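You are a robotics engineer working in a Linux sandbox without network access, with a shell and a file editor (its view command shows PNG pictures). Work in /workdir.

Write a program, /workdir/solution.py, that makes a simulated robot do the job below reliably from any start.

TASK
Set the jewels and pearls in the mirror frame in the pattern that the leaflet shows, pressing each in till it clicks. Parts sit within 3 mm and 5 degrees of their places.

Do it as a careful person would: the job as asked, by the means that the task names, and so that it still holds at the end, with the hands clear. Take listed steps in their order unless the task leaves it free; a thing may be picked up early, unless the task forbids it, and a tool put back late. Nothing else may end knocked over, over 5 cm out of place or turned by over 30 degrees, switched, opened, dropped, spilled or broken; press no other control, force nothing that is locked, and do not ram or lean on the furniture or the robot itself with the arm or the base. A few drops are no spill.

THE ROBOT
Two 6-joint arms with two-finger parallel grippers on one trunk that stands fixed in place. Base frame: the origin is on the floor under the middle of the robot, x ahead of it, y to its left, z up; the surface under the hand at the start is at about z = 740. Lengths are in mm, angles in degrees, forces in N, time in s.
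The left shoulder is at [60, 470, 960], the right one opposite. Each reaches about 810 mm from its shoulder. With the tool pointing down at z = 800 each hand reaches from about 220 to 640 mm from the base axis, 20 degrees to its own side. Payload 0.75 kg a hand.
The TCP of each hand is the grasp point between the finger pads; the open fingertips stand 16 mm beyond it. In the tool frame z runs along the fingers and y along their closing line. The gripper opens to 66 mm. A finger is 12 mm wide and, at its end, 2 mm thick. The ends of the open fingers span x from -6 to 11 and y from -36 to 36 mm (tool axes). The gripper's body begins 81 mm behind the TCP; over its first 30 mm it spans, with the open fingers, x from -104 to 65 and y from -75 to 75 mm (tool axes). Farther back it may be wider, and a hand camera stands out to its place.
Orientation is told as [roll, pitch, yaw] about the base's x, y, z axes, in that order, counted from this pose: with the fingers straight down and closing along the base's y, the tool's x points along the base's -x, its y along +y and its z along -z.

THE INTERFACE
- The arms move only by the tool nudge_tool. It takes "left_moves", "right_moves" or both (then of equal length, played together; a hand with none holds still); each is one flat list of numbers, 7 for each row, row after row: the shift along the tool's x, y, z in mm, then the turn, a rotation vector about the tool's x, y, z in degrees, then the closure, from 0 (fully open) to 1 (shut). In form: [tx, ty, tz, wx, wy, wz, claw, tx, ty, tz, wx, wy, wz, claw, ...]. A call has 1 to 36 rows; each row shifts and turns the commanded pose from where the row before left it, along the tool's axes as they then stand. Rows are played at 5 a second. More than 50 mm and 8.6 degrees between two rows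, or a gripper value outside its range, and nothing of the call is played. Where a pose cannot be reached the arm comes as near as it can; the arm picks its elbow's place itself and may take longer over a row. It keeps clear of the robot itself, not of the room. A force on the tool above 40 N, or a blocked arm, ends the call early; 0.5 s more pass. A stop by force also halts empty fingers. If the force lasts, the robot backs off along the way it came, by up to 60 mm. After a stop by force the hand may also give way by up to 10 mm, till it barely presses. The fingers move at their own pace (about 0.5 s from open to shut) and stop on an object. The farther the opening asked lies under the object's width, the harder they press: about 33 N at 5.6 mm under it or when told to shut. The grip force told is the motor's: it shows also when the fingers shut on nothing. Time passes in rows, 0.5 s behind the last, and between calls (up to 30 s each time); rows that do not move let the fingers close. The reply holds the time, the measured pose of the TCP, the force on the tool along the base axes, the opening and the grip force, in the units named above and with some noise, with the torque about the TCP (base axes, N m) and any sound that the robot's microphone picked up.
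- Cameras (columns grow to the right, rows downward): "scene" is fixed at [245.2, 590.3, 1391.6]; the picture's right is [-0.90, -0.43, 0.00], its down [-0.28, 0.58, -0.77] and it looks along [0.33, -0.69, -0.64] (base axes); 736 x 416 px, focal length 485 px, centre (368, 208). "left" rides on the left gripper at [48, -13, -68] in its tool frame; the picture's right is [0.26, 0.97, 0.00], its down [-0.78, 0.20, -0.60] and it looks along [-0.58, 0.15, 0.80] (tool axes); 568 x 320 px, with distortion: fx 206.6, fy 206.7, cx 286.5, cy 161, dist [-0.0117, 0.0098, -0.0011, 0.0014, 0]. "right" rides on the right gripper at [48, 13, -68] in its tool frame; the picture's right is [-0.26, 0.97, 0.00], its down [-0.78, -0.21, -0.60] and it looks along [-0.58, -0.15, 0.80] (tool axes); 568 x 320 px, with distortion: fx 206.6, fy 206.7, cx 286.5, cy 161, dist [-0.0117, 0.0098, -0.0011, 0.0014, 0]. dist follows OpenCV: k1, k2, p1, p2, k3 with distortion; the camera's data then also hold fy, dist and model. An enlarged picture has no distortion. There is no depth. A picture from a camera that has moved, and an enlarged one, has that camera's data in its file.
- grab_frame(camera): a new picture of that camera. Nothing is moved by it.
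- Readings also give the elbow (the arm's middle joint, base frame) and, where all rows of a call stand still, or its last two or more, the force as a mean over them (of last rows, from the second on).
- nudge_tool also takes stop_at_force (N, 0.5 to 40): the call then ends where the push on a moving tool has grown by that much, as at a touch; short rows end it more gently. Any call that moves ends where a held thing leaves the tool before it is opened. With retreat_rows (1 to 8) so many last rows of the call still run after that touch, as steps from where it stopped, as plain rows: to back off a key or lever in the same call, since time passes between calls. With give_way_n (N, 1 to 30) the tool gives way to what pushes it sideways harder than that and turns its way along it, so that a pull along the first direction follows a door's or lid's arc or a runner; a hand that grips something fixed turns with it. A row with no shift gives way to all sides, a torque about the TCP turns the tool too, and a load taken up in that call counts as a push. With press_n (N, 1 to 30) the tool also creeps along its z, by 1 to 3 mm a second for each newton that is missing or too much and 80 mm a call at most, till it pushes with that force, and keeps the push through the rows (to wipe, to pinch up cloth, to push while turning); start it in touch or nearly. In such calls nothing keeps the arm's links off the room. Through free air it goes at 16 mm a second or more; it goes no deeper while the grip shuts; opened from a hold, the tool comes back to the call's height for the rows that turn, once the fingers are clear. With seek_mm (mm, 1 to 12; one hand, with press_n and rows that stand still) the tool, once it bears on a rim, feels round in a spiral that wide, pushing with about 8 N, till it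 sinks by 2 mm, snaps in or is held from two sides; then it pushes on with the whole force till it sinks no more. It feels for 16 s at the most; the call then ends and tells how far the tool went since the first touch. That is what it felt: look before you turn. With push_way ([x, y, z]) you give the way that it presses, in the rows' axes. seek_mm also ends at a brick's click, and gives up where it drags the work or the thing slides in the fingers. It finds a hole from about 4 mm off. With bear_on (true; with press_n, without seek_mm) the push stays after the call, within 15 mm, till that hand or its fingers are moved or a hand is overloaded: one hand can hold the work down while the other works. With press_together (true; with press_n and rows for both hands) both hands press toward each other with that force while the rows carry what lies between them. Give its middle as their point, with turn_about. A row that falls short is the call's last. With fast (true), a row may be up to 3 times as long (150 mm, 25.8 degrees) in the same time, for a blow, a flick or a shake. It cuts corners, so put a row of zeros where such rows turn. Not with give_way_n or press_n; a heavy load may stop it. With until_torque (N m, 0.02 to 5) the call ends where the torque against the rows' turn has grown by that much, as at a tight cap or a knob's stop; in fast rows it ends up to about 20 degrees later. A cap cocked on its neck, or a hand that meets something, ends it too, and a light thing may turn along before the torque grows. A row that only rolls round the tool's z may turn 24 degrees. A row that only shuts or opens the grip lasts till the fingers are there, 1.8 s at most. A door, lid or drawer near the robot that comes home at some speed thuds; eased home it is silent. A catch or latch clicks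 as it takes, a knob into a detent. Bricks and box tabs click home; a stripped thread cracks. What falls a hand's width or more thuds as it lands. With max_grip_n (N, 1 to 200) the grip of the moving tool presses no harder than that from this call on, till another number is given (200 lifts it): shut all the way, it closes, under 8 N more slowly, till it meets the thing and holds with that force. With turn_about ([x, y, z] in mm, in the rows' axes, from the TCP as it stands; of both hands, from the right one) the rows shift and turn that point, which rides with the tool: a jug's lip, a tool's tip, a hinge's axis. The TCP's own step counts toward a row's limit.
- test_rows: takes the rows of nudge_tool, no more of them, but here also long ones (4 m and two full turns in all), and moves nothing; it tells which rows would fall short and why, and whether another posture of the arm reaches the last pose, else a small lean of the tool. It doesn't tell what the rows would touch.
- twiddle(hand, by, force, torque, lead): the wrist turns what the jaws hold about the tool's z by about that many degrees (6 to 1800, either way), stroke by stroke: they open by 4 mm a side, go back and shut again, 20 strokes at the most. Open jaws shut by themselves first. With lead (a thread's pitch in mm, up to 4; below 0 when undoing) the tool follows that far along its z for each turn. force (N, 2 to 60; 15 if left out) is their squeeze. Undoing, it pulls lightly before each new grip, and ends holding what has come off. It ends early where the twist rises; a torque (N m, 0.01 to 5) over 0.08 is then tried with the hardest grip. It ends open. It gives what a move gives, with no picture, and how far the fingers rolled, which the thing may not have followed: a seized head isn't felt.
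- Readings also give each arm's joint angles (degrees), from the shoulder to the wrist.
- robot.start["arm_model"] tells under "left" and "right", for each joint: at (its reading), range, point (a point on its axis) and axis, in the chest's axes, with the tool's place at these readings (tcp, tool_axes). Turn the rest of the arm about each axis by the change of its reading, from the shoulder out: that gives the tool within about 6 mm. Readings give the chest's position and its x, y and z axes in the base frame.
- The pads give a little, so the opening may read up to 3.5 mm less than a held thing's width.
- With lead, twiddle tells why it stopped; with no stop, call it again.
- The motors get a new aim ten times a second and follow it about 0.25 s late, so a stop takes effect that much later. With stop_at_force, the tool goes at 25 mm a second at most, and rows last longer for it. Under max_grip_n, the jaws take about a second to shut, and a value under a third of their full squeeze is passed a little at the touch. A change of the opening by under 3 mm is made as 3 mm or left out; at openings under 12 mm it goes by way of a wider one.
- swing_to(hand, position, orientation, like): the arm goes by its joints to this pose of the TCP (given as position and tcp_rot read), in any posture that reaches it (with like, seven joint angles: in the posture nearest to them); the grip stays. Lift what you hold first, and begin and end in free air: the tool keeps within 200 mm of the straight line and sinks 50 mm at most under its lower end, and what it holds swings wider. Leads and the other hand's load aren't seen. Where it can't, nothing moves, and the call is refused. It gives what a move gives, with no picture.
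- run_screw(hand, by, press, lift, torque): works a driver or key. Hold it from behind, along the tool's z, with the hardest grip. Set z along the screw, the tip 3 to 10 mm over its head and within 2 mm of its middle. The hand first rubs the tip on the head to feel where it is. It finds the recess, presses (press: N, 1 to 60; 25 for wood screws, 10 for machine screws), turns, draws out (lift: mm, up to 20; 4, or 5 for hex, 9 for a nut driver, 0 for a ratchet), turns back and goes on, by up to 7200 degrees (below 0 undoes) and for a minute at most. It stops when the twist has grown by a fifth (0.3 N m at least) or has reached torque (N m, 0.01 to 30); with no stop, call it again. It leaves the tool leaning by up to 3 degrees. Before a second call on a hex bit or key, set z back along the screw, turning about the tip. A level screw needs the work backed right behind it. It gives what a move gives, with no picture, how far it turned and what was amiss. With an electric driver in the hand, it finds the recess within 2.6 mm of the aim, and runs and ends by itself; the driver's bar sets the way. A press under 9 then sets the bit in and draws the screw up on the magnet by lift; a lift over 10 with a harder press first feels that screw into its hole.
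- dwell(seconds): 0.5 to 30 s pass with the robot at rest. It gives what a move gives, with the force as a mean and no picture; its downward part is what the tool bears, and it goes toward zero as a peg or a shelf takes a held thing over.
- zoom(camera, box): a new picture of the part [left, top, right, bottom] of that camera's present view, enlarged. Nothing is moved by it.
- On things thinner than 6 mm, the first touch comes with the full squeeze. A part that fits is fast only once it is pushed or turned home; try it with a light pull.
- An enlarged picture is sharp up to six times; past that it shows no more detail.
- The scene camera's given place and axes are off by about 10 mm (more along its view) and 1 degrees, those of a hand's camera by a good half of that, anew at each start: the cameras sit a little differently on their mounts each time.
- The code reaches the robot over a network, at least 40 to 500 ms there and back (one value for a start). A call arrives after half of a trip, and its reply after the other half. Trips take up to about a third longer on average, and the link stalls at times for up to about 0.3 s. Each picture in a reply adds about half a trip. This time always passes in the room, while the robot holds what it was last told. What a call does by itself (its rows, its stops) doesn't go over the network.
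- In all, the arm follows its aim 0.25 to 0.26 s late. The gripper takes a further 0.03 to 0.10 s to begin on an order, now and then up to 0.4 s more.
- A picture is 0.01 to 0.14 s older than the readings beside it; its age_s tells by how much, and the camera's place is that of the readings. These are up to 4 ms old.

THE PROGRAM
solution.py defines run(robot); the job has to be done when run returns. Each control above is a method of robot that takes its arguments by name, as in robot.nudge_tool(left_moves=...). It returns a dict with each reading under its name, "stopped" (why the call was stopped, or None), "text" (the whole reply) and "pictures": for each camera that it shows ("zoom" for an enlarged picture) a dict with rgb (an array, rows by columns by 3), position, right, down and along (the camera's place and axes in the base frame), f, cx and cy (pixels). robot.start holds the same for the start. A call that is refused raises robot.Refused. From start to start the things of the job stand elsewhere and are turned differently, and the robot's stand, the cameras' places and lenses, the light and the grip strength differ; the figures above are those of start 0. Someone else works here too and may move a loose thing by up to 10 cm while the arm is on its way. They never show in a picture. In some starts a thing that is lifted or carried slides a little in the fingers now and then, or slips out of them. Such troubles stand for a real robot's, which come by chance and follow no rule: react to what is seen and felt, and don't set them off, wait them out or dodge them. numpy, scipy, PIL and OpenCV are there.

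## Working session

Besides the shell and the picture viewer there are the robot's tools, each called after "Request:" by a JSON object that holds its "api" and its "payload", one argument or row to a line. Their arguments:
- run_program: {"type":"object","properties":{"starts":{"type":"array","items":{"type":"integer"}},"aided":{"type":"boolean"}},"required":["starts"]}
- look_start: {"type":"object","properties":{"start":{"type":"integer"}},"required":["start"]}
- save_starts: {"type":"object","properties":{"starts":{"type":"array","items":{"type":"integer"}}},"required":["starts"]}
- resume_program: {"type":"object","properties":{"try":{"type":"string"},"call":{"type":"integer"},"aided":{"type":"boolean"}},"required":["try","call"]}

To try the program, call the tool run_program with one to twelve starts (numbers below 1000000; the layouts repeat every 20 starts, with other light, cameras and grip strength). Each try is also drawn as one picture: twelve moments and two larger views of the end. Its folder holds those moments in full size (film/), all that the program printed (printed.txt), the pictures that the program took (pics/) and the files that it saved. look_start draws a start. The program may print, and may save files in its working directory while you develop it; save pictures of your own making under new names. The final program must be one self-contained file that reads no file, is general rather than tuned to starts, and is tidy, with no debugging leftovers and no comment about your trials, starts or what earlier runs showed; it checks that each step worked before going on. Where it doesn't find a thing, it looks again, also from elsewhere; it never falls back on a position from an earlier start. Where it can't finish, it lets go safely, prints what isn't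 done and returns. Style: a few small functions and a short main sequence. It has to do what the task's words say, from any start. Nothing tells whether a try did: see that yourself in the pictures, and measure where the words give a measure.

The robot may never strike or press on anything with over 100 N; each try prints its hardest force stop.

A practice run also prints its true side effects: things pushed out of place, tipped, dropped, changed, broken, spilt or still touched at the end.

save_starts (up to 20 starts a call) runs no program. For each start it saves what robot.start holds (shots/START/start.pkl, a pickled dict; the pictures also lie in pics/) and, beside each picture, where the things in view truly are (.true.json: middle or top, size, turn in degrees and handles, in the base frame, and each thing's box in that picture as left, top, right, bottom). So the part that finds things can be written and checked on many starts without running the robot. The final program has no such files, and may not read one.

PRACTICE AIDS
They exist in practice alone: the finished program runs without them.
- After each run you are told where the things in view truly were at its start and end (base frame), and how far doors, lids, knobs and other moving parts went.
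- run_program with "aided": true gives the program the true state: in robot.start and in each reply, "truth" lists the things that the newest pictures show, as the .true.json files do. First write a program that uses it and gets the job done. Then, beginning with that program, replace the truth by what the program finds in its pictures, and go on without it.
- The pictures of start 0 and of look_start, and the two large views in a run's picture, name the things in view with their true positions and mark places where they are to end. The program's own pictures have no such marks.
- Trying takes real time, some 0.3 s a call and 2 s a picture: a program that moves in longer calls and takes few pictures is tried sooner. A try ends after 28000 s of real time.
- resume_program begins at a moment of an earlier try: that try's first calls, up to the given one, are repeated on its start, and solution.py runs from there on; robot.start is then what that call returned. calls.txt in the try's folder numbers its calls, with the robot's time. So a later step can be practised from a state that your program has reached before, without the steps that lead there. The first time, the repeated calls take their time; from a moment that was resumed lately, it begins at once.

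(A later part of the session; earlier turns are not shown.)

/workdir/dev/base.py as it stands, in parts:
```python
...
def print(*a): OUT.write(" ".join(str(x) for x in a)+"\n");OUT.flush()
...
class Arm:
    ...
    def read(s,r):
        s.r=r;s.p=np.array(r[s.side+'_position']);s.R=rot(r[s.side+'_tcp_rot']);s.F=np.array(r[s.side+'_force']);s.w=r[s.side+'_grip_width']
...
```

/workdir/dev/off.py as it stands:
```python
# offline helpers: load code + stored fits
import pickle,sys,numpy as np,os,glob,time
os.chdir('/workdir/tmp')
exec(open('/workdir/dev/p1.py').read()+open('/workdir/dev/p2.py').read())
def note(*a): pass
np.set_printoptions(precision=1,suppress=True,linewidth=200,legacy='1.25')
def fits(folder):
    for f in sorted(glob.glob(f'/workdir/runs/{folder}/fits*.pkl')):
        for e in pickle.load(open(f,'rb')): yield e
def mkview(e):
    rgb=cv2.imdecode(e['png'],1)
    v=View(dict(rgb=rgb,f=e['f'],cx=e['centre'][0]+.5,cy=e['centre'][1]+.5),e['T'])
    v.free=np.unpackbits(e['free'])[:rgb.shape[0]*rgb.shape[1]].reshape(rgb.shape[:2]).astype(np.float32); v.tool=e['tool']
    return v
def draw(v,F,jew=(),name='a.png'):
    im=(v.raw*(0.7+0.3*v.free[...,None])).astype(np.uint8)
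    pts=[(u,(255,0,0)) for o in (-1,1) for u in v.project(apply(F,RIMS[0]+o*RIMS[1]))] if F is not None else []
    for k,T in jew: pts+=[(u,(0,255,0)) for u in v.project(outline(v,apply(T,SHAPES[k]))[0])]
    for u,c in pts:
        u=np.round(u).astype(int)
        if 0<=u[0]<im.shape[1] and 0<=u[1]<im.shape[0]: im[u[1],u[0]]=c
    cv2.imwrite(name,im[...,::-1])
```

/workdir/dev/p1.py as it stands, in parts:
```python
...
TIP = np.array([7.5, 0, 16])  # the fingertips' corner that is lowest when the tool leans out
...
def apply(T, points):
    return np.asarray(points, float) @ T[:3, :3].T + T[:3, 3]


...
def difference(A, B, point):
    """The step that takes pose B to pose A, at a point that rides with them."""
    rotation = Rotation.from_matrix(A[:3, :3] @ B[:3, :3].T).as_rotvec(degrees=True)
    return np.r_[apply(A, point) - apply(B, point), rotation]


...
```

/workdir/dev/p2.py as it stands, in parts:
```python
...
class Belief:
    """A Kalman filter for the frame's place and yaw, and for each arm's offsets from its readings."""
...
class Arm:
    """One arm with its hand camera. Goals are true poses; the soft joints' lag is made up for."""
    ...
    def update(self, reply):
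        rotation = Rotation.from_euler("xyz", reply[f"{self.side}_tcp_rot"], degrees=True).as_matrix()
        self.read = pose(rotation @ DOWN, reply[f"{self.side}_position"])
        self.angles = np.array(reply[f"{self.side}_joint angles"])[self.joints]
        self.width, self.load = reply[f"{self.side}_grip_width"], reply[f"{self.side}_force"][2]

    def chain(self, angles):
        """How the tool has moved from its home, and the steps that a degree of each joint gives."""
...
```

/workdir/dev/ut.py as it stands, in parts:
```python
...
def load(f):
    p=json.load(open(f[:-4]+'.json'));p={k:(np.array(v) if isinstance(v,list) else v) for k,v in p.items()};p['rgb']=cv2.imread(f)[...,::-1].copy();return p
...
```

```bash
cd /workdir; cat > dev/sum.py <<'EOF'
import sys,glob,re,numpy as np
for d in sorted(glob.glob(f'/workdir/runs/{sys.argv[1]}_start*'),key=lambda s:int(s.split('start')[1])):
    L=open(d+'/out.txt').read().split('\n'); print('##',d.split('/')[-1]); cur='';t=0;line=[]
    for l in L:
        if l.startswith('.'):
            t=l.split()[2]
            m=re.search(r'(stopped.{0,90}|heard: (?!snap).{0,30}|out of reach)',l)
            if m: line.append(f'[{l.split()[0]}@{t} {m.group(1)[-60:] if "stopped" in m.group(1) else m.group(1)}]')
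        elif l.startswith('====='):
            if line: print(' ',' '.join(line)) if (any(x.startswith(('[','F','LOST','H','!')) for x in line[1:]) or 'draw' in line[0] or 'back' in line[0]) else None
            line=[f'{t}s '+l[6:70]]
        elif l.startswith('   pressed home'): line.append('H'+l.split()[2][0])
        elif l.startswith('   pressed'): line.append(l.split()[1][0]+(' '+' '.join(l.split()[2:]) if 'False' in l else ''))
        elif l.startswith('LOST'): line.append('LOST')
        elif l.startswith('!'): line.append(l[:100])
        elif l.startswith('END'): line.append('! '+l[:l.index(']',l.index(']')+1)+1])
        elif 'Error' in l or 'Stuck' in l: line.append('! '+l[:150])
    print(' ',' '.join(line))
EOF
python3 dev/sum.py 011 | cut -c1-330
```

```text
## 011_start1
  28s draw [-58.8  18.    0. ] [553.8 -18.  760.3   1.1]
  66s draw [-2.7  5.9  0. ] [497.7  -5.9 760.1  -4.8]
  641s right pink [ 548.1 -307.1] (2, 0) [.travel@665 orce on the tool passed its limit at 40 N (the readings are ] [.press@704 rce on the tool passed its limit at 40 N (the readings are f] F pink(577,-7,770 y-29 t3) [.press@725 rce on the tool passed its limit at 40 N (the readings are f] F pink(575,-9,770 y-30 t1) HT
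  1047s back [58.9 -6.1 -0. ] [494.9 -11.9 761.   -5.8] [.shove@1064 heard: pop]
  1090s back [58.9 -5.2 -0. ] [494.9 -12.8 760.9  -6. ] [.shove@1112 heard: pop]
  1136s back [54.4 -3.5 -0. ] [499.4 -14.6 761.   -5.3] ! END [] [500.2 -14.9 761.   -5.2]
## 011_start2
  26s draw [-59.5   7.9   0. ] [554.5  -7.9 761.5  -1.2]
  57s draw [-1.4  5.3  0. ] [496.4  -5.3 763.4  -0.4]
  720s back [62.4  1.4 -0. ] [492.1  -9.3 763.2   0.6] [.shove@736 heard: pop]
  758s back [55.8  6.2 -0. ] [498.6 -14.1 763.1   3. ]
  789s back [ 5.7 -0.1 -0. ] [548.8  -7.8 763.2   2.4] ! END [(2, -1)] [548.8  -7.8 763.2   2.4]
## 011_start4
  22s draw [-63.6   9.    0. ] [558.6  -9.  768.    0.3]
  54s draw [-3.9  6.   0. ] [498.9  -6.  769.6  -0.9]
  364s left pearl [551.4 280. ] (-2, 0) LOST
  458s left pink [482.4 277.5] (-1, 2) [.press@502 ce on the tool passed its limit at 40 N (the readings are fr] F pink(458,74,771 y-116 t16) F pink(456,77,771 y-116 t14) HT
  818s back [66.1 -1.9  0. ] [492.5  -7.2 767.2  -1.9]
  852s back [65.3 -2.8  0. ] [493.3  -6.2 767.1  -2. ] [.shove@867 heard: pop] [.travel@884  arm was blocked; the commanded pose is now the measured one] [.travel@884 out of reach] [.travel@885 out of reach] [.travel@886 out of reach] [.travel@886 out of reach] [.travel@887 out of reach] !     raise Stuck(f"the {self.side} arm c
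## 011_start5
  27s draw [-60.6   7.4   0. ] [555.6  -7.4 762.7   0.1]
  58s draw [-54.5  10.    0. ] [549.5 -10.  762.8   1.2]
  93s draw [-3.   3.4  0. ] [498.   -3.4 763.6  -2.1]
  214s left purple [478.9 223.3] (-2, 2) LOST
  501s left pearl [547.6 277.9] (0, 2) [.press@548 heard: pop] T
  929s back [63.4 -2.  -0. ] [492.2  -5.4 763.   -3.5] [.travel@956 out of reach]
  973s back [64.4 -1.2 -0. ] [491.2  -6.2 763.5  -3. ]
  1014s back [64.3 -1.9 -0. ] [491.3  -5.5 763.6  -3.3] [.shove@1033 heard: pop] ! END [] [491.9  -5.3 763.9  -3.4]
## 011_start6
  24s draw [-61.   11.4   0. ] [556.  -11.4 764.1   2.2]
  58s draw [1.5 2.5 0. ] [493.5  -2.5 763.9  -1.9]
  382s left pearl [552. 281.] (-2, 0) F pear(412,2,771 y-126 t6) F pear(411,2,771 y-126 t6) HT
  826s back [67.7 -6.9  0. ] [488.3  -4.5 763.5  -2.4]
  863s back [65.9 -5.   0. ] [490.1  -6.4 763.6  -1.9] [.shove@881 heard: pop]
  903s back [63.4 -4.2  0. ] [492.6  -7.2 763.6  -1.5] ! END [] [494.2  -8.2 763.7  -1.2]
## 011_start7
  25s draw [-60.8   7.2   0. ] [555.8  -7.2 762.7   1.5]
  52s draw [-56.3   7.6   0. ] [551.3  -7.6 762.6   0.8]
  86s draw [-2.7  2.4  0. ] [497.7  -2.4 762.3  -1.1]
  155s left purple [618.3 221. ] (2, 2) [.press@210 ce on the tool passed its limit at 40 N (the readings are fr] F purp(575,73,771 y-90 t5) [.press@233 ce on the tool passed its limit at 40 N (the readings are fr] F purp(574,74,771 y-88 t5) [.press@259 ce on the tool passed its limit at 40 N (the readings are fr] HF HF HT
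  447s left pearl [614.8 289.4] (-2, 0) [.press@544 ce on the tool passed its limit at 40 N (the readings are fr] F pear(414,-6,773 y-128 t16) [.press@571 ce on the tool passed its limit at 41 N (the readings are fr] F pear(411,-5,773 y-128 t16) HT
  592s left pearl [545.6 282.3] (0, 2) F pear(492,76,771 y-116 t5) F pear(492,76,771 y-116 t8) HT
  1093s right blue [ 557.4 -244.8] (-2, -1) LOST
  1100s right blue [542.2 -97.7] (-2, -1) LOST
  1171s back [64.5 -9.7  0. ] [491.3   2.5 762.4   0.4] [.shove@1190 heard: pop]
  1213s back [57.2 -5.4  0. ] [498.6  -1.9 762.5   1.7]
  1255s back [52.3 -4.7 -0. ] [503.5  -2.5 762.8   2. ] ! END [] [521.7  -6.5 762.9   2.1]
## 011_start9
  25s draw [-68.8  15.2   0. ] [563.8 -15.2 760.5   0.2]
  55s draw [-4.5  4.3  0. ] [499.5  -4.3 760.2  -3.5]
  299s left pearl [564.2 280.3] (0, 2) F pear(494,78,772 y-116 t12) F pear(492,79,772 y-116 t13) HT
  724s back [ 68.6 -10.7  -0. ] [495.2  -4.4 761.   -3.1] [.shove@740 heard: pop]
  760s back [ 66.7 -10.   -0. ] [497.2  -5.2 761.3  -3.1]
  796s back [65.1 -9.5 -0. ] [498.8  -5.6 761.5  -3.2] [.travel@817 out of reach] ! END [] [499.1  -5.3 761.8  -3.1]
## 011_start10
  27s draw [-54.5   4.5   0. ] [549.5  -4.5 763.4  -0.4]
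  55s draw [-46.7   5.9   0. ] [541.7  -5.9 764.4   1.1]
  87s draw [-5.8  2.3  0. ] [500.8  -2.3 765.3  -0.5]
  93s left purple [550.  152.3] (-2, -2) [.travel@112 out of reach] T
  562s right pink [ 542.  -275.9] (2, 0) [.press@618 heard: pop] T
  622s right pink [ 551.2 -299.4] (-1, -2) LOST
  824s back [56.4 -3.1 -0. ] [493.1  -1.5 764.6   2.2]
  862s back [54.3 -2.4 -0. ] [495.2  -2.1 765.1   2.4] [.shove@879 heard: pop]
  900s back [51.9 -2.4 -0. ] [497.6  -2.2 765.7   2.6] ! END [] [497.6  -2.  766.4   2.7]
```

```bash
cd /workdir && awk '/===== back/{c++} c==1' runs/011_start9/out.txt | cut -c1-150 | head -32; awk '/===== back/{c++} c==2' runs/011_start2/out.txt | cut -c1-150 | head -28
```

```text
===== back [ 68.6 -10.7  -0. ] [495.2  -4.4 761.   -3.1]
.travel r 726 tip [382.2   7.9 809.1] lag [-1.1 -3.7 -8.5 -1.1  0.6  0.1] F [ 3.   4.9 -1.9] w 65.90
.settle r 728 tip [384.5   3.  770.5] lag [-0.3 -2.1  3.7 -0.2 -0.1 -0.1] F [-5.3 -8.2  2.9] w 65.90
.settle r 730 tip [383.2   2.4 758.9] lag [-0.6 -1.2  3.9 -0.4 -0.   0.2] F [-3.4 -6.6  2.5] w 65.90
.lower r 731 tip [383.4   2.8 755. ] lag [-0.3 -0.8  4.3 -0.4 -0.   0.2] F [-3.6 -6.2  3.5] w 65.90
.lower r 732 tip [382.9   2.3 753.5] lag [-0.8 -1.3  3.7 -0.5 -0.   0.2] F [-5.1 -7.6  3.1] w 65.90
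.shove r 732 tip [390.    6.2 757.1] lag [-3.9  0.4  2.4 -0.2  0.1  0.6] F [ -8.3 -11.1   1.7] w 65.90
.shove r 733 tip [393.1  13.  757.7] lag [-7.9  4.   2.9  0.1 -0.1  1.2] F [ -9.9 -12.7   2.4] w 65.90
.shove r 734 tip [398.6  17.7 758.9] lag [-5.3  2.9  4.1  0.1 -0.1  1. ] F [ -9.7 -11.8   2.7] w 65.90
.shove r 735 tip [401.3  19.7 758.7] lag [-7.9  1.2  3.8 -0.3  0.3  0.5] F [-13.8 -18.3   6.7] w 65.90
.shove r 736 tip [402.3  20.8 759.1] lag [-10.2  -0.2   4.2  -1.1   0.8  -0.5] F [-19.6 -24.3  11.5] w 66.20
.shove r 736 tip [402.7  21.3 759.1] lag [-19.1   5.3   3.8  -0.7   1.3   0.1] F [-11.3  -8.6  12.1] w 65.90
.shove r 738 tip [405.8  21.8 760. ] lag [-24.9  11.6   4.1  -0.4   1.1   0.5] F [-16.  -13.4  10.6] w 65.90
.shove r 738 tip [419.5  18.5 763.8] lag [-14.5   7.9  -4.5  -0.4   0.8   1.7] F [-3.6  1.  -0.8] w 65.90
.shove r 740 tip [449.6   2.8 771.4] lag [ 2.2 -2.7  3.   0.2 -0.1 -0.5] F [-10.5 -14.3   1.7] w 65.90 heard: pop
.shove r 741 tip [471.3 -15.7 770.7] lag [-0.4 -1.2  3.3 -0.  -0.2 -0.1] F [ -8.9 -10.9   3.2] w 65.90
.shove r 742 tip [472.4 -13.4 759.4] lag [-0.9  2.5  9.4  0.3 -0.4  0.3] F [-14.2 -13.9   7.9] w 65.90
.push_frame_back r 743 tip [472.1 -14.  759.7] lag [ 9.   1.1  9.6  0.7 -1.1  0.9] F [14.2 13.8  5.5] w 65.50
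.rise r 744 tip [462.9 -22.7 773.2] lag [ -0.9  -7.1 -17.8  -1.4   1.1  -0.2] F [ 0.5  1.  -6. ] w 65.90
.rise r 745 tip [463.2 -22.8 801.3] lag [ -1.   -7.  -17.5  -1.4   1.1  -0.2] F [ 1.6  1.6 -4.5] w 65.90
.travel r 747 tip [546.9 -51.7 890.7] lag [ 1.8 -1.3  3.2  0.1 -0.1 -0.4] F [-11.8 -10.4  -1.5] w 65.90
   frame [-5.8 11.5 -0.7  0.1  0.2 -0.3] 0.15 d187
   find_frame 0.20
.travel r 749 tip [567.1 -29.2 836.4] lag [ -2.9  -2.4 -11.9  -0.9   1.2   0. ] F [13.8 11.9 -0.4] w 65.90
   frame [-2.5 12.  -0.1  0.1  0.   1.4] 0.12 d188
   find_frame 0.20
.travel r 751 tip [523.4 -74.6 893.5] lag [ -3.   -1.4 -17.9  -0.8   1.3   0.2] F [ 0.9  1.5 -4.3] w 65.90
   frame [-4.2 14.1 -0.4  0.   0.1 -0.4] 0.22 d189
   find_frame 0.20
.travel r 755 tip [ 271.9 -331.8  842.9] lag [ 1.7  1.7 -0.5  0.5  0.2  0.1] F [ 5.4  4.1 -1.5] w 65.90
   find_frame 0.28
.travel r 758 tip [477.  -25.  883.1] lag [-0.5 -2.4  2.1 -0.2  0.2  0.2] F [-11.4 -11.3  -1.7] w 65.90
===== back [55.8  6.2 -0. ] [498.6 -14.1 763.1   3. ]
.travel l 760 tip [384.2 -16.6 781.8] lag [ -3.    3.2 -12.8   1.2   0.3  -0.2] F [-0.1  3.3 -2.5] w 65.90
.settle l 762 tip [391.7 -19.  774.6] lag [ 0.7  2.7  1.1  0.5 -0.   0.1] F [-4.9 11.6  2. ] w 65.90
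.settle l 764 tip [386.5 -19.4 760.7] lag [ 0.3  3.1  0.5  0.7 -0.1  0. ] F [-5.7 10.1  3. ] w 65.90
.lower l 765 tip [387.3 -20.2 756.8] lag [ 1.   2.1  0.7  0.6 -0.2  0.1] F [-4.6  8.6  4.1] w 65.90
.lower l 766 tip [387.3 -20.4 756.8] lag [ 1.   2.   1.4  0.5 -0.2  0.1] F [-4.5  8.3  3.4] w 65.90
.lower l 766 tip [387.5 -20.8 756.7] lag [ 1.2  1.6  1.9  0.4 -0.3  0.1] F [-3.   6.5  2.9] w 65.90
.lower l 767 tip [387.4 -20.4 754.3] lag [ 1.1  1.9  0.   0.6 -0.2  0.1] F [-5.1  7.5  3.2] w 65.90
.shove l 768 tip [390.2 -21.2 754.7] lag [-3.7 -1.6  0.8  0.2 -0.2 -0.3] F [-7.2  9.1  3.7] w 65.90
.shove l 769 tip [392.9 -22.3 755.6] lag [-11.7  -6.3   0.7   0.3   0.   -0.9] F [-9.9 13.8  4.9] w 65.90
.shove l 770 tip [393.3 -22.7 755.8] lag [-21.8 -10.7  -0.1   0.5   0.5  -2.3] F [-15.6  16.    6.4] w 65.90
.shove l 771 tip [394.1 -23.6 756.1] lag [-29.5 -16.3  -0.8   0.8   0.9  -3.7] F [-16.4  16.8   6.5] w 65.30
.shove l 772 tip [394.5 -23.9 756.1] lag [-38.1 -21.3  -1.7   0.6   1.3  -4.3] F [-17.9  16.6   4.5] w 65.30
.shove l 773 tip [398.8 -22.6 756.6] lag [-42.1 -25.3  -2.1   0.2   1.1  -4.2] F [-14.4   5.8   5.1] w 65.30
.shove l 774 tip [405.5 -21.1 758.5] lag [-39.5 -25.   -0.4  -0.    1.   -3.7] F [-13.9  10.1   3.5] w 65.30
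.shove l 775 tip [411.8 -20.7 759.8] lag [-39.7 -26.4   0.9  -0.4   0.8  -3.2] F [-19.   16.5   8.2] w 65.90
.shove l 776 tip [420.7 -19.7 760.1] lag [-37.3 -26.8   1.2  -0.4   0.7  -3.7] F [-14.4  10.    4.5] w 65.60
.shove l 777 tip [430.3 -18.7 760.1] lag [-36.9 -28.1   1.3  -0.3   0.7  -4. ] F [-20.2  15.4   7.3] w 65.60
.shove l 778 tip [434.6 -20.4 760.6] lag [-42.8 -33.6   2.2  -0.1   0.6  -4.6] F [-20.6  16.1   7.7] w 65.30
.shove l 779 tip [441.7 -16.2 763. ] lag [-41.  -31.8  -6.9   0.4   1.1  -4.7] F [-15.5   9.3   0.4] w 65.30
.shove l 780 tip [447.7 -13.8 764.2] lag [-42.3 -28.5 -11.5   0.9   1.5  -4.4] F [-12.4   1.6   2.5] w 65.30
.shove l 782 tip [447.2 -17.1 759.4] lag [ 0.6 -0.4  5.1  0.1 -0.6 -0.2] F [-10.   14.7   7.6] w 65.60
.push_frame_back l 783 tip [441.  -17.2 755.1] lag [ 4.3 -0.2  0.9  0.3 -0.7 -0. ] F [  6.9 -12.6   4.1] w 65.90
.rise l 784 tip [434.8 -11.  781.3] lag [ -1.4   6.5 -21.    1.8   0.6   0.1] F [ 0.5 -0.9 -5.3] w 65.90
.rise l 785 tip [434.3 -12.  802.1] lag [ -1.6   5.8 -22.    1.8   0.6   0. ] F [ 0.9 -0.4 -4.8] w 65.90
.travel l 787 tip [524.1  19.4 899.8] lag [ 0.6  1.4 -1.3  0.4 -0.3  0.2] F [-13.1  13.2  -2.2] w 65.90
   frame [-7.5  0.   0.5 -0.1  0.1 -0.7] 0.51 d182
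.travel l 789 tip [520.6  20.2 799.8] lag [ 0.3  1.2  0.6  0.2  0.  -0.1] F [-12.1  14.   -0.1] w 65.90
```

```bash
cd /workdir && grep -B9 -A6 'press.*heard: pop' runs/011_start10/out.txt | cut -c1-170; echo; grep -B9 -A6 'press.*heard: pop' runs/011_start5/out.txt | cut -c1-170; grep -h "heard" runs/011_*/out.txt | sed 's/.*heard/heard/' | sort | uniq -c
```

```text
.touch r 605 tip [573.1   0.7 772.9] lag [-2.6  1.7 -4.6 -0.5  0.8 -0.1] F [-12.5 -11.2   2.4] w 22.20
.touch r 606 tip [573.1   1.1 772.1] lag [-2.6  2.1 -2.9 -0.4  0.8  0. ] F [-9.8 -8.6  3.8] w 22.20
.touch r 606 tip [573.3   1.8 769.5] lag [-2.5  2.8 -3.  -0.3  0.7  0. ] F [-7.8 -6.6  3.9] w 22.20
.touch r 607 tip [574.1   1.9 768.5] lag [-1.8  2.9 -1.4 -0.2  0.7  0. ] F [-11.4  -8.6   5.1] w 22.20
.press r 609 tip [573.6   1.5 768.4] lag [ 8.3 11.9 21.   2.3 -1.8 -0.5] F [-1.  -0.5  8. ] w 22.20
.press r 611 tip [572.6   0.8 768.3] lag [14.4 17.6 37.   3.7 -3.2 -0.5] F [ 1.6 -0.1 12.9] w 22.20
.press r 613 tip [572.8   0.7 768.1] lag [18.4 21.3 45.8  4.8 -4.2 -0.6] F [ 9.8  8.2 16.5] w 22.20
.press r 614 tip [572.5   0.3 767.9] lag [22.5 24.8 54.8  5.5 -5.1 -0.6] F [19.4 17.5 17.6] w 22.20
.press r 616 tip [571.1  -1.4 766. ] lag [25.4 27.  61.8  5.9 -5.9 -0.2] F [12.5 11.4 20.1] w 22.20 heard: snap
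.press r 618 tip [572.5   0.2 766.2] lag [-3.3  1.1 -6.2 -0.5  1.1 -0.1] F [-2.6 -3.  10.5] w 22.20 heard: pop
   pressed True pink(580,-1,770 y-16 t1)
.grip r 619 tip [573.1   0.7 767.9] lag [-2.6  1.7 -4.4 -0.4  1.  -0.1] F [-12.6 -10.6   2.2] w 33.00
.rise r 621 tip [568.7  -1.5 783.5] lag [ -6.5  -0.8 -26.   -1.4   2.2  -0.1] F [ 4.8  4.4 -6.1] w 33.00
.rise r 622 tip [568.2  -1.  801.1] lag [ -6.5  -0.5 -29.8  -1.7   2.4   0. ] F [ 1.4  1.6 -5.2] w 33.00
RESULT (2, 0) True True pink(579,-1,770 y-16 t0)
===== right pink [ 551.2 -299.4] (-1, -2)

.touch l 534 tip [495.1  75.7 769.7] lag [ 2.2 -0.1  2.4  0.2 -0.2 -0.1] F [-12.4  12.3   4.3] w 22.20
.touch l 536 tip [495.3  75.6 769.6] lag [ 2.2 -0.2  4.8  0.2 -0.2  0. ] F [ 2.3 -1.3  8.5] w 22.20
.touch l 536 tip [495.3  75.8 769.5] lag [ 2.3 -0.   7.2  0.2 -0.2  0.2] F [-2.9  3.  10.4] w 22.20
.press l 538 tip [493.9  77.3 766.9] lag [ 6.8 -3.6 12.7 -0.6 -1.2 -0.1] F [-10.6   9.6  10.1] w 22.10
.press l 540 tip [493.8  77.2 766. ] lag [10.6 -7.1 24.2 -1.5 -2.4 -0. ] F [ 3.2 -2.4 18.1] w 22.10
.press l 541 tip [493.8  77.2 765.9] lag [13.  -9.3 30.4 -2.  -2.9  0.2] F [-6.9  6.9 21. ] w 22.10
.press l 543 tip [493.4  77.6 764.2] lag [ 15.1 -10.8  34.3  -2.3  -3.5   0.2] F [-9.4  8.  22.5] w 22.00
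.press l 544 tip [493.   77.6 763.8] lag [ 17.1 -12.9  41.   -2.8  -3.9   0.1] F [ 2.1 -2.  26.2] w 22.00
.press l 546 tip [493.2  77.9 762.4] lag [ 19.7 -14.7  45.3  -3.4  -4.2   0.4] F [ 0.9 -0.6 32.6] w 22.10 heard: snap
.press l 548 tip [493.3  77.4 763.4] lag [ 0.3  1.7 -0.2  0.7  0.2  0.1] F [-15.4  13.8   2.4] w 22.00 heard: pop
   pressed True pear(499,73,770 y-116 t2)
.grip l 550 tip [495.2  76.4 764.8] lag [ 2.2  0.6  1.1  0.5 -0.1  0.1] F [-9.   8.7  2. ] w 33.00 heard: snap
.rise l 551 tip [490.9  80.  783.5] lag [ -2.1   4.2 -18.7   1.8   1.1   0.1] F [ 13.3 -11.8  -5.2] w 33.00
.rise l 552 tip [490.2  80.4 801.2] lag [ -2.8   4.7 -20.5   1.8   1.1   0. ] F [ 2.3 -0.8 -5.6] w 33.00
RESULT (0, 2) True True pear(499,73,770 y-116 t0)
.rise l 554 tip [490.   80.  824.7] lag [ -3.    4.3 -20.7   1.8   1.1  -0.1] F [ 1.1 -1.7 -5.1] w 33.00
     11 heard: pop
    130 heard: snap
```

```bash
cd /workdir && awk '/===== left pink/{c++} c==1' runs/011_start4/out.txt | grep -v '^.settle\|^.lower\|^.rise\|^.travel' | cut -c1-175 | head -62 | tail -54
```

```text
.grip l 471 tip [480.7 275.2 759.9] lag [-1.7 -0.7  3.  -0.2  0.1  0.3] F [-4.2  1.3  3.4] w 22.40
   jewel [484.9 273.4 753.1] [-0.1 -0.8  0.  -0.1  0.  -0.4] 0.57 in hand [ 3.   0.  22.8] d117 pink(485,274,759 y-90 t0)
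   jewel [458.6  74.9 782.1] [-0.1  0.   0.2  0.   0.  -0. ] 0.49 in hand [ 3.1 -0.  22.6] d118 pink(459,76,787 y-111 t1)
   frame [ 0.2  0.1 -0.3  0.  -0.2 -0.2] 0.58 d119
   foot [ 2.3 -0.  14.4] [0.4 0. ] 69.69 grip height [-4.   1.7  6.6]
   jewel [455.3  75.7 772.5] [ 0.   0.1  0.1 -0.2  0.   0. ] 0.53 in hand [ 3.2  0.  22.5] d120 pink(456,77,777 y-111 t1)
   frame [ 0.2 -0.1 -0.3  0.1 -0.   0.1] 0.52 d121
   foot [-0.9  0.8  5. ] [0.  0.3] 69.57 grip height [-4.   1.7  6.5]
   jewel [455.7  74.5 772.7] [-0.  -0.   0.1 -0.1 -0.  -0.1] 0.56 in hand [ 3.2 -0.  22.4] d122 pink(457,76,777 y-110 t1)
   frame [-0.  -0.  -0.   0.2 -0.   0. ] 0.54 d123
   foot [-0.2 -0.4  4.9] [-0.1 -0.2] 70.01 grip height [-4.   1.7  6.5]
.touch l 488 tip [453.2  77.1 776.3] lag [-0.8  1.2  0.7  0.3  0.3  0.1] F [-10.3  11.    2.4] w 22.40
.touch l 489 tip [454.   76.  775.5] lag [0.1 0.2 2.5 0.1 0.  0.1] F [-5.2  4.8  2.2] w 22.40
.touch l 490 tip [454.9  74.9 775.2] lag [ 1.1 -0.9  4.6 -0.1 -0.2  0.1] F [-1.1  2.5  5.1] w 22.40
.touch l 490 tip [455.1  74.8 775.2] lag [ 1.3 -1.   7.1 -0.2 -0.3  0.1] F [-3.5  3.   8.8] w 22.40
.touch l 491 tip [455.6  74.1 774.7] lag [ 1.7 -1.6  9.2 -0.3 -0.4  0.1] F [-1.6  1.4  9.9] w 22.40
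.press l 492 tip [455.1  75.5 773.4] lag [ 5.6 -5.4 13.6 -1.2 -1.3  0.2] F [ 0.  -0.2  9.9] w 22.30
.press l 494 tip [454.7  76.3 772.4] lag [ 8.2 -7.9 22.4 -1.8 -2.   0.4] F [ 4.2 -2.8 18.5] w 22.30
.press l 495 tip [454.7  76.3 772.3] lag [10.  -9.7 28.1 -2.2 -2.4  0.2] F [-8.5  9.3 22.2] w 22.30
.press l 496 tip [454.6  76.3 772.2] lag [ 11.8 -11.7  33.   -2.6  -2.8   0.2] F [-6.7  6.8 25.5] w 22.30
.press l 498 tip [454.6  76.3 772.1] lag [ 13.6 -13.7  37.8  -3.   -3.2   0.3] F [-9.5  9.4 28.7] w 22.30
.press l 499 tip [454.7  76.4 771.7] lag [ 15.5 -15.6  42.3  -3.4  -3.5   0.4] F [-11.4  11.   31. ] w 22.10
.press l 500 tip [454.5  76.3 768.5] lag [ 17.2 -17.7  44.3  -3.8  -3.9   0.4] F [-2.4  2.  32.3] w 22.30
.press l 502 tip [454.3  76.3 768.1] lag [ 19.  -20.2  51.6  -4.4  -4.3   0.1] F [0.5 0.1 1.9] w 22.30 stopped in row 4 (left hand): the force on the tool passed its limit at 
   pressed False pink(458,74,771 y-116 t16)
   jewel [460.3  75.3 782.2] [ 3.1 -1.6 -0.2 -0.8 -0.4 -0. ] 0.32 in hand [-0.3  1.  22.7] d124 pink(458,78,792 y-116 t15)
   frame [ 0.  -0.  -0.3  0.1 -0.2 -0. ] 0.59 d125
   foot [ 4.3  0.6 14.7] [-0.3  0.8] 70.21 grip height [-7.5  2.1  6.8]
   jewel [454.3  75.6 772.1] [-0.2 -0.2  0.6  0.1  0.2  0.2] 0.36 in hand [-0.3  0.7 22.1] d126 pink(453,78,781 y-116 t14)
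   frame [ 0.1  0.1 -0.1  0.1 -0.   0.1] 0.58 d127
   foot [-1.6  0.7  4.4] [ 0.2 -0.5] 70.33 grip height [-7.4  2.4  6.2]
   jewel [456.8  75.2 771. ] [ 1.   0.3 -1.4 -0.3 -0.3 -0.6] 0.40 in hand [-0.9  1.5 23.5] d128 pink(454,78,782 y-116 t15)
   frame [ 0.   0.1 -0.2  0.1 -0.   0.1] 0.57 d129
   foot [1.  0.3 3.4] [-0.3  0.4] 69.35 grip height [-8.2  1.7  7.7]
   jewel [455.   75.8 772. ] [ 0.2  0.  -0.4 -0.   0.  -0.7] 0.33 in hand [-1.1  1.6 23.9] d130 pink(452,78,783 y-116 t14)
   frame [ 0.1  0.   0.1  0.1 -0.   0.1] 0.57 d131
   foot [-0.9  0.9  4.2] [0.3 0. ] 69.06 grip height [-8.4  1.5  8.1]
   jewel [455.9  74.1 772. ] [ 0.  -0.  -0.   0.1  0.2 -1. ] 0.41 in hand [-1.1  1.6 23.9] d132 pink(453,77,783 y-116 t14)
   frame [ 0.3 -0.1 -0.1  0.1 -0.1  0. ] 0.57 d133
   foot [-0.1 -0.6  4.3] [-0.  -0.1] 67.55 grip height [-8.5  1.4  8.1]
.touch l 524 tip [449.3  77.9 778.7] lag [ 1.7  0.1  4.6 -0.2 -0.4  0.1] F [-4.9  5.7  2.1] w 22.30
.touch l 525 tip [448.6  78.5 775.7] lag [ 1.   0.6  4.1  0.  -0.2  0.1] F [-7.5  8.4  1.5] w 22.30
.touch l 525 tip [449.7  77.5 774.8] lag [ 2.1 -0.3  5.7 -0.2 -0.5  0.1] F [-2.5  2.2  3.4] w 22.30
.touch l 526 tip [450.   77.5 772.4] lag [ 2.4 -0.4  5.7 -0.3 -0.6  0.1] F [-2.3  3.3  2.7] w 22.30
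.touch l 527 tip [449.6  77.5 770.9] lag [ 2.1 -0.3  6.8 -0.2 -0.5  0.1] F [-4.4  4.2  2.8] w 22.30
.press l 528 tip [451.4  78.9 768.4] lag [ 8.2 -3.7 14.4 -1.3 -1.6  0.2] F [-0.7  1.6  8.6] w 22.30
.press l 530 tip [451.5  78.9 768.2] lag [11.4 -6.9 25.1 -2.  -2.3  0.2] F [-5.8  6.7 17.6] w 22.30
.press l 531 tip [451.6  78.8 768.1] lag [13.2 -8.9 30.  -2.5 -2.7  0.1] F [-5.   5.6 21. ] w 22.30
.press l 532 tip [451.7  78.9 768.1] lag [ 15.1 -10.9  34.9  -2.9  -3.1   0.1] F [-2.   4.1 26.8] w 22.30
.press l 534 tip [451.6  79.1 768.7] lag [ 4.   1.2  3.1 -0.2 -0.5  0.2] F [-2.8  5.   4. ] w 22.30
   pressed False pink(456,77,771 y-116 t14)
.grip l 535 tip [450.5  78.1 768.6] lag [ 2.9  0.2  3.  -0.2 -0.5  0.2] F [ 3.1 -2.5  2. ] w 33.20
   frame [-0.  -0.  -0.1 -0.1 -0.  -0.2] 0.56 d134
.touch l 545 tip [453.4  78.1 787.9] lag [ 3.2  0.5  6.5 -0.4 -0.5  0.1] F [-2.2  3.2  2.2] w 0.00
```

```bash
cd /workdir && awk '/===== left purple .618/{c++} c==1' runs/011_start7/out.txt | grep  '^.touch\|^.press\|foot\|pressed\|take' | cut -c1-130 | head -24 ; echo;  awk '/===== left pearl .552. 281/{c++} c==1' runs/011_start6/out.txt | grep  '^.touch\|^.press\|foot\|pressed\|take' | cut -c1-130 | head -24; echo;  awk '/===== left pearl .614.8/{c++} c==1' runs/011_start7/out.txt | grep  '^.touch\|^.press\|foot\|pressed\|take\|jewel' | cut -c1-150 | head -34
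```

```text
take purple 49.30 (1 az-0 t24) (5 az-1 t24)
   foot [ 5.2  0.5 14.9] [ 0.1 -0.5] 88.02 grip height [-3.3 -0.6  7.7]
   foot [2.3 0.8 6.5] [-0.   0.1] 89.02 grip height [-3.8 -0.8  8.1]
   foot [-1.7  0.6  3.1] [ 0.1 -0.1] 89.62 grip height [-3.9 -0.9  8.2]
   foot [-0.1  0.4  5.2] [-0.1  0.1] 89.78 grip height [-4.1 -0.9  8.3]
.touch l 196 tip [572.8  77.9 775.3] lag [ 2.5  1.4  4.3  0.2 -0.1  0.1] F [-5.4  5.4  1.9] w 21.80
.touch l 196 tip [572.9  77.9 772. ] lag [ 2.6  1.4  3.5  0.2 -0.1  0.1] F [-6.6  6.4  2.3] w 21.80
.touch l 197 tip [573.4  77.3 769.9] lag [ 3.1  0.9  4.   0.1 -0.2  0.2] F [-4.8  4.2  2.5] w 21.80
.touch l 198 tip [574.3  76.1 769.8] lag [ 4.  -0.3  6.4 -0.1 -0.5  0.1] F [ 2.6 -1.5  3.1] w 21.80
.press l 200 tip [572.7  77.6 767.3] lag [13.  -4.5 20.  -1.4 -2.8 -0.3] F [ 3.4 -1.9  8.5] w 21.80
.press l 202 tip [572.8  77.7 767. ] lag [19.9 -8.3 35.  -2.2 -4.4 -0.5] F [10.7 -8.5 14.2] w 21.80
.press l 203 tip [573.4  80.3 764.4] lag [24.7 -8.1 40.  -2.8 -5.1 -0.2] F [11.7 -8.3 17.4] w 21.80
.press l 205 tip [573.2  80.4 764.1] lag [ 28.7 -10.4  49.4  -3.4  -5.8  -0.3] F [-1.2  4.2 19.9] w 21.80
.press l 206 tip [573.2  80.3 763.8] lag [ 32.8 -12.8  56.3  -3.9  -6.8  -0.3] F [ 9.9 -5.8 21.6] w 21.80
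.press l 208 tip [573.2  80.3 763.5] lag [ 37.  -15.3  63.2  -4.3  -7.7  -0.4] F [11.2 -5.3 24.8] w 21.80
.press l 209 tip [572.8  80.5 762.7] lag [ 41.  -17.6  69.5  -4.9  -8.5  -0.6] F [ 18.  -12.2  27. ] w 21.80
.press l 210 tip [572.   80.8 763. ] lag [ 44.7 -19.8  77.3  -5.5  -9.3  -0.5] F [-12.8  10.9   0.8] w 21.80 stopped in row 3 (lef
   pressed False purp(575,73,771 y-90 t5)
   foot [ 5.8 -0.8 16.8] [ 0.2 -0.4] 88.37 grip height [-6.5 -1.6  5.8]
   foot [0.3 0.4 7.6] [ 0.1 -0.3] 89.95 grip height [-6.5 -1.6  5.9]
.touch l 218 tip [567.8  79.9 772.5] lag [1.1 1.3 4.3 0.  0.  0.1] F [-8.8  9.6  2.3] w 21.80
.touch l 218 tip [569.4  78.3 772.8] lag [ 2.6 -0.4  7.1 -0.4 -0.4  0.1] F [ 2.3 -2.6  2.4] w 21.80
.touch l 219 tip [568.2  79.3 767. ] lag [ 1.4  0.6  3.8 -0.1 -0.1  0.1] F [-9.7 10.   3. ] w 21.80
.touch l 220 tip [568.5  79.5 765. ] lag [ 1.7  0.8  4.3 -0.  -0.1  0.1] F [-14.7  14.5   4.1] w 21.80

take pearl 2.13 (0 az-22 t2) (0 az-53 t2)
   foot [ 2.4  1.1 15.5] [ 0.5 -0.2] 59.39 grip height [-3.6  1.5  5.5]
   foot [ 0.9 -1.6  7.6] [-0.6 -0. ] 59.37 grip height [-3.6  1.5  5.4]
   foot [-1.9  0.8  2.9] [ 0.2 -0.6] 58.92 grip height [-3.6  1.5  5.4]
   foot [ 0.4 -0.1  5.4] [0.2 0.2] 59.55 grip height [-3.6  1.5  5.4]
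.touch l 423 tip [408.7   1.4 774.1] lag [ 2.8  0.1  4.1 -0.   0.1  0.1] F [-2.9  5.4  1.7] w 22.40
.touch l 424 tip [408.8   1.4 771. ] lag [ 2.9  0.1  3.5 -0.   0.1  0.1] F [-3.6  5.6  3.1] w 22.40
.touch l 425 tip [408.8   1.3 769.5] lag [ 2.9 -0.   4.5 -0.   0.1  0.1] F [-2.7  5.   5.8] w 22.40
.touch l 426 tip [408.8   1.3 769.4] lag [ 2.9 -0.   6.9 -0.   0.1  0.1] F [-5.8  8.2  7.2] w 22.40
.press l 427 tip [407.9   2.2 767.4] lag [ 7.  -5.  15.  -1.2 -1.3  0.4] F [-4.   6.6 11.2] w 22.10
.press l 429 tip [407.8   2.3 766.9] lag [10.3 -8.8 26.  -2.2 -2.   0.5] F [-3.1  5.1 18.1] w 22.10
.press l 430 tip [407.9   2.3 766.5] lag [ 12.3 -11.   31.5  -2.8  -2.4   0.4] F [ 1.4 -1.9 21.4] w 22.10
.press l 432 tip [407.7   2.3 765.1] lag [ 14.2 -13.4  35.8  -3.4  -2.8   0.8] F [-6.3  8.4 22.4] w 22.40
.press l 433 tip [407.3   2.9 763. ] lag [ 15.8 -15.5  40.4  -3.7  -3.    0.7] F [-3.6  4.7 37.1] w 23.10
.press l 434 tip [407.4   2.6 763.3] lag [1.5 1.3 1.  0.4 0.1 0.4] F [ 4.3 -6.6  4.8] w 22.10
   pressed False pear(412,2,771 y-126 t6)
   foot [ 2.9 -0.9 17.6] [-0.   0.6] 59.16 grip height [-4.3  1.5  3. ]
   foot [-0.9  0.8  5.1] [0.3 0.2] 59.19 grip height [-4.2  1.6  2.7]
   foot [ 0.5 -1.7  4.7] [-0.2  0.2] 59.32 grip height [-4.3  1.6  2.7]
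   foot [-0.2 -0.1  3.5] [0.  0.1] 59.10 grip height [-4.3  1.6  2.7]
.touch l 456 tip [407.2   2.6 769.7] lag [ 3.1 -0.2  4.6 -0.  -0.2  0.1] F [-2.6  4.9  3.7] w 22.10
.touch l 457 tip [406.8   2.7 766.8] lag [ 2.7 -0.2  4.2  0.1 -0.2  0.1] F [-3.5  5.3  2.9] w 22.10
.touch l 458 tip [407.2   3.  764.4] lag [ 3.1  0.1  4.3  0.1 -0.2  0.1] F [-2.7  3.1  4.6] w 22.10
.touch l 458 tip [407.2   2.9 764.3] lag [ 3.1  0.   6.7  0.1 -0.2  0.1] F [-1.9  4.   6.7] w 22.10

   jewel [613.7 283.1 747.1] [ 0.  -0.2 -0.7 -0.3 -0.2 -1.8] 0.52 in hand [ 3.3 -2.6 96.3] d083 pear(615,275,759 y-90 t0)
take pearl 2.13 (0 az-19 t2) (0 az-53 t2)
   jewel [612.7 283.  747. ] [-1.  -0.1 -0.1 -0.1 -0.1 -0.2] 0.50 in hand [ 5.4  0.8 36.2] d084 pear(615,275,759 y-90 t0)
   jewel [612.5 283.4 747.2] [-0.2  0.4  0.2 -0.  -0.1 -0.1] 0.51 in hand [ 5.8 -0.3 21.1] d085 pear(615,275,759 y-90 t0)
   jewel [612.3 283.3 748. ] [-0.1 -0.1  0.7 -0.1 -0.1 -0.2] 0.50 in hand [ 1.4  0.3 18.4] d086 pear(615,275,759 y-90 t0)
   jewel [612.1 283.4 747.4] [-0.3  0.1 -0.6 -0.  -0.1 -0.2] 0.52 in hand [ 2.8  0.3 18.3] d087 pear(615,275,759 y-90 t0)
   jewel [612.4 283.  747.3] [ 0.3 -0.4 -0.   0.1 -0.1 -0.3] 0.51 in hand [ 4.1  0.8 22.9] d088 pear(615,275,759 y-90 t0)
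   jewel [612.9 282.3 746.8] [ 0.5 -0.7 -0.5 -0.  -0.1 -0.7] 0.41 in hand [ 4.3 -0.  23.2] d089 pear(615,274,759 y-90 t0)
   jewel [416.3   0.7 779.5] [-0.4  0.3  0.9 -0.   0.2 -0.2] 0.60 in hand [ 4.8 -0.3 22.3] d090 pear(416,-4,790 y-125 t1)
   foot [ 3.3  1.9 17.8] [ 0.2 -0.2] 51.63 grip height [-2.8  1.1  6.2]
   jewel [413.9  -3.3 769.3] [-0.  -0.   0.1  0.  -0.   0.1] 0.55 in hand [ 4.8 -0.3 22.2] d092 pear(414,-9,780 y-125 t1)
   foot [ 1.3 -3.1  7.3] [-0.4  0.5] 51.81 grip height [-2.8  1.1  6.1]
   jewel [414.1  -2.1 768.3] [ 0.1 -0.1  0.1  0.1 -0.   0. ] 0.54 in hand [ 4.7 -0.3 22.1] d094 pear(414,-8,779 y-125 t1)
   foot [ 1.4 -2.4  6.5] [-0.3  0.4] 51.83 grip height [-2.9  1.1  5.9]
   jewel [414.5  -0.1 765.9] [ 0.  -0.1 -0.  -0.1  0.1  0. ] 0.53 in hand [ 4.6 -0.3 22.1] d096 pear(415,-5,776 y-125 t0)
   foot [ 1.8 -0.2  4. ] [0.3 0.1] 52.00 grip height [-3.   1.2  6. ]
   jewel [413.5  -2.5 769.1] [ 0.1 -0.1  0.   0.  -0.   0. ] 0.56 in hand [ 4.5 -0.3 22.1] d098 pear(413,-8,780 y-126 t1)
   foot [ 0.6 -2.9  7.4] [-0.3  0.3] 51.69 grip height [-3.1  1.1  5.9]
   jewel [413.8  -0.6 767.5] [ 0.1 -0.1  0.  -0.   0.   0. ] 0.53 in hand [ 4.3 -0.3 22. ] d100 pear(414,-6,778 y-126 t2)
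   foot [ 1.6 -1.3  5.6] [-0.3  0.4] 51.97 grip height [-3.3  1.2  5.9]
   jewel [414.9  -1.7 769.4] [ 0.  -0.   0.1 -0.1  0.1 -0. ] 0.55 in hand [ 4.3 -0.3 22. ] d102 pear(414,-7,780 y-126 t1)
   foot [ 1.9 -2.3  7.3] [-0.2  0.1] 51.75 grip height [-3.3  1.2  5.8]
.touch l 531 tip [412.1   1.8 772.8] lag [ 5.2  1.3  4.6 -0.1 -0.5 -0.3] F [-5.3 10.2  1.8] w 22.00
.touch l 532 tip [413.    0.5 772.3] lag [ 6.1 -0.   6.7 -0.4 -0.7 -0.3] F [ 0.7 -0.9  2.5] w 22.00
.touch l 532 tip [412.5   1.2 769.4] lag [ 5.6  0.6  6.2 -0.2 -0.6 -0.3] F [-2.7  3.2  5.3] w 22.00
.touch l 533 tip [412.9   0.6 769.3] lag [ 6.   0.1  8.6 -0.3 -0.7 -0.3] F [-4.4  6.1  7.5] w 22.00
.touch l 534 tip [413.7  -0.7 769.4] lag [ 6.8 -1.2 11.2 -0.6 -0.9 -0.3] F [ 1.5  0.  10.8] w 22.00
.press l 536 tip [413.6  -0.5 769. ] lag [11.2 -7.8 19.8 -2.4 -2.1 -0.2] F [ 1.5 -1.3 11.4] w 22.00
.press l 537 tip [412.3   1.8 766. ] lag [12.9 -9.9 26.9 -2.6 -2.5 -0.1] F [ 3.2 -4.6 18.4] w 22.00
.press l 538 tip [412.6   1.7 764.7] lag [ 14.9 -12.4  33.9  -3.2  -2.9  -0.2] F [  7.6 -10.4  23.4] w 22.00
.press l 540 tip [412.5   1.8 763.6] lag [ 16.7 -15.1  39.6  -3.8  -3.4  -0.1] F [ 6.2 -8.9 25.1] w 22.00
.press l 541 tip [412.2   2.  761.7] lag [ 18.3 -17.7  44.2  -4.5  -3.8  -0.1] F [-5.6  7.9 26.2] w 22.00
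.press l 543 tip [412.3   2.  761.5] lag [ 20.4 -20.6  51.3  -5.1  -4.2   0. ] F [-0.6  0.5 33. ] w 22.00
.press l 544 tip [412.    2.6 762.7] lag [ 22.  -22.8  58.1  -5.6  -4.6   0.1] F [-10.4  11.8   0.6] w 22.00 stopped in row 4 (left hand): the force o
```

```bash
cd /workdir && cat > dev/m8.py <<'EOF'
exec(open('/workdir/dev/off.py').read())
np.set_printoptions(precision=2,suppress=True,linewidth=200)
class R: pass
run,st,t0,t1=sys.argv[1],int(sys.argv[2]),float(sys.argv[3]),float(sys.argv[4])
r=R(); r.start=pickle.load(open(f'/workdir/shots/{st%20}/start.pkl','rb'))
L=pickle.load(open(f'/workdir/runs/{run}_start{st}/log.pkl','rb'))
A={s:Arm(r,s,Belief()) for s in('left','right')}
for e in L:
    if not t0<=e['r']['time']<=t1: continue
    a=A[e['side']]; a.update(e['r']); T,J=a.chain(a.angles)
    lag=np.linalg.solve(J,difference(a.read,e['cmd'],TIP))
    print(e['tag'][:6],'%.0f'%e['r']['time'],'cmd',apply(e['cmd'],TIP).round(1),'tip',apply(a.read,TIP).round(1),'q',a.angles,'lag',lag)
print(np.linalg.solve(J,[0,0,-10,0,0,0]))
EOF
python3 dev/m8.py 011 7 478 535 | cut -c1-170; python3 - <<'EOF'
import glob,re,numpy as np
rows=[]
for f in glob.glob('/workdir/runs/01[01]_*/out.txt'):
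    L=open(f).read().split('\n')
    for i,l in enumerate(L):
        if l.startswith('.press ') and 'snap' in l:
            g=lambda s: float(re.search(r'F \[(.*?)\]',s).group(1).split()[2])
            n=0
            while L[i-1-n].startswith('.press '): n+=1
            rows.append((n+1,g(L[i-1]),g(l)))
rows=np.array(rows); print(np.bincount(rows[:,0].astype(int))); print(np.percentile(rows[:,1],[5,25,50,75,95,100]),np.percentile(rows[:,2],[5,25,50,75,95,100]))
EOF
```

```text
lower 478 cmd [611.5 275.  754.4] tip [612.6 273.4 758. ] q [18.9 59.9 46.7  1.9 69.   1.6] lag [-0.06 -0.05 -0.59  0.5   0.47 -0.05]
grip 480 cmd [611.5 275.  754.4] tip [613.5 273.3 757.7] q [18.9 59.9 46.6  1.8 68.7  1.7] lag [-0.08 -0.09 -0.46  0.49  0.07  0.02]
rise 482 cmd [611.5 275.  802.4] tip [606.5 275.8 783.3] q [18.9 57.7 46.   1.8 73.5  1.7] lag [-0.09  1.62  0.57  0.47 -0.75 -0.07]
rise 483 cmd [611.5 275.  824.7] tip [607.2 275.7 804.9] q [18.9 56.5 44.1  1.8 76.7  1.7] lag [-0.09  1.76  0.4   0.47 -0.63 -0.15]
travel 487 cmd [419.2  -8.5 821.4] tip [420.   -7.6 821.4] q [52.6 58.2 37.6  1.  78.7  0.9] lag [ 0.01 -0.31  0.62 -0.31 -0.45  0.01]
settle 489 cmd [408.2  -9.  785. ] tip [412.3  -7.5 789.6] q [52.9 60.2 39.8  1.9 75.9  1. ] lag [-0.37 -0.35 -0.2  -0.07  0.18 -0.34]
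settle 492 cmd [404.9 -11.  772.2] tip [407.8  -8.4 774.4] q [53.3 60.9 41.4  1.8 73.8  1.4] lag [-0.29 -0.12 -0.19 -0.25  0.46 -0.21]
settle 494 cmd [406.2 -12.2 774.6] tip [410.7 -11.6 780.2] q [53.3 60.1 41.9  1.8 72.8  1.2] lag [-0.26 -0.66  0.24 -0.33 -0.35 -0.41]
settle 496 cmd [405.1 -10.7 772.4] tip [410.1 -11.8 779.2] q [53.3 60.7 40.9  2.  73.5  1.6] lag [-0.25 -0.37 -0.58 -0.2   0.04 -0.12]
settle 499 cmd [403.7  -7.7 770.1] tip [406.   -6.4 773. ] q [53.4 60.8 41.7  1.8 74.1  1.2] lag [-0.1  -0.2  -0.18 -0.44  0.33 -0.24]
settle 501 cmd [406.4 -10.2 773.8] tip [408.9  -7.5 774.8] q [53.  60.8 41.4  2.3 73.9  1.2] lag [-0.28 -0.03 -0.15 -0.19  0.4  -0.31]
settle 502 cmd [406.3 -11.2 775.2] tip [410.1 -10.7 778.1] q [53.2 60.8 40.9  2.1 73.7  1.5] lag [-0.24  0.06 -0.67 -0.26  0.3  -0.03]
settle 505 cmd [404.9  -8.8 773.7] tip [409.9  -9.1 781. ] q [53.1 59.7 42.5  2.1 72.9  0.9] lag [-0.31 -0.82  0.25 -0.15 -0.49 -0.43]
settle 507 cmd [403.8  -8.  769.4] tip [406.6  -5.9 772.8] q [53.2 60.7 42.   1.9 73.9  1.4] lag [-0.22 -0.56  0.43 -0.32 -0.08 -0.38]
settle 509 cmd [405.3  -9.7 771.9] tip [410.5  -8.5 775.6] q [53.  61.2 40.6  2.1 74.1  1.5] lag [-0.4   0.05 -0.83 -0.18  0.45 -0.22]
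settle 512 cmd [403.5  -9.5 772.8] tip [405.3  -7.6 774.2] q [53.4 60.1 43.   2.  73.   1.1] lag [-0.22 -0.43  0.58 -0.07 -0.27 -0.53]
settle 514 cmd [406.8 -10.3 775.1] tip [410.5  -8.5 777.2] q [53.2 61.1 40.5  1.6 74.4  1.7] lag [-0.28  0.11 -0.64 -0.3   0.53 -0.2 ]
settle 516 cmd [405.5 -10.2 774.6] tip [409.2 -10.9 778.7] q [53.4 60.7 40.9  1.8 73.8  1.5] lag [-0.11  0.11 -1.   -0.38  0.45 -0.15]
settle 519 cmd [404.9  -7.4 772.2] tip [408.   -5.  776.3] q [53.  59.8 43.1  2.1 73.2  1.1] lag [-0.35 -0.72  0.64 -0.09 -0.21 -0.44]
settle 521 cmd [405.5 -10.5 772.1] tip [409.6  -8.8 774.8] q [53.3 61.4 40.2  1.4 74.6  1.7] lag [-0.25  0.16 -0.85 -0.43  0.66 -0.31]
settle 522 cmd [404.9  -9.9 773.1] tip [409.5  -8.9 776.9] q [53.3 60.4 41.9  1.7 73.3  1.6] lag [-0.28 -0.25 -0.24 -0.39  0.02 -0.17]
settle 525 cmd [403.3  -8.6 772.5] tip [406.3  -6.5 774.2] q [53.3 60.6 42.   2.  73.9  1.1] lag [-0.3  -0.1  -0.13 -0.13  0.23 -0.64]
settle 527 cmd [404.9  -9.7 774.6] tip [408.7  -6.5 776.8] q [53.2 59.8 43.1  1.7 72.7  1.7] lag [-0.44 -0.68  0.92 -0.12 -0.56 -0.44]
settle 529 cmd [404.3 -10.5 774.2] tip [410.3  -9.8 778.7] q [53.3 60.9 40.6  1.5 74.2  1.5] lag [-0.39  0.02 -0.91 -0.31  0.34 -0.6 ]
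touch 531 cmd [404.3 -10.5 771.7] tip [409.5  -9.2 776.3] q [53.3 61.1 40.7  1.5 74.2  1.5] lag [-0.36 -0.07 -0.76 -0.31  0.48 -0.57]
touch 532 cmd [404.3 -10.5 769.2] tip [410.4 -10.5 775.9] q [53.3 61.1 40.6  1.5 73.8  1.5] lag [-0.35 -0.2  -0.88 -0.32  0.33 -0.56]
touch 532 cmd [404.3 -10.5 766.7] tip [409.9  -9.8 772.9] q [53.3 61.4 40.6  1.5 73.7  1.5] lag [-0.35 -0.06 -1.08 -0.32  0.69 -0.55]
touch 533 cmd [404.3 -10.5 764.2] tip [410.3 -10.4 772.8] q [53.4 61.4 40.6  1.5 73.5  1.5] lag [-0.35 -0.29 -1.07 -0.32  0.72 -0.54]
touch 534 cmd [404.3 -10.5 761.7] tip [411.1 -11.7 772.9] q [53.4 61.5 40.6  1.5 73.1  1.5] lag [-0.34 -0.48 -1.2  -0.34  0.64 -0.53]
[ 0.    0.8   0.36  0.01 -1.16 -0.03]
[ 0 22 95 16 13  4  2]
[ 7.41  10.275 13.05  14.825 17.69  29.9  ] [11.265 16.4   17.7   19.325 21.76  32.6  ]
```

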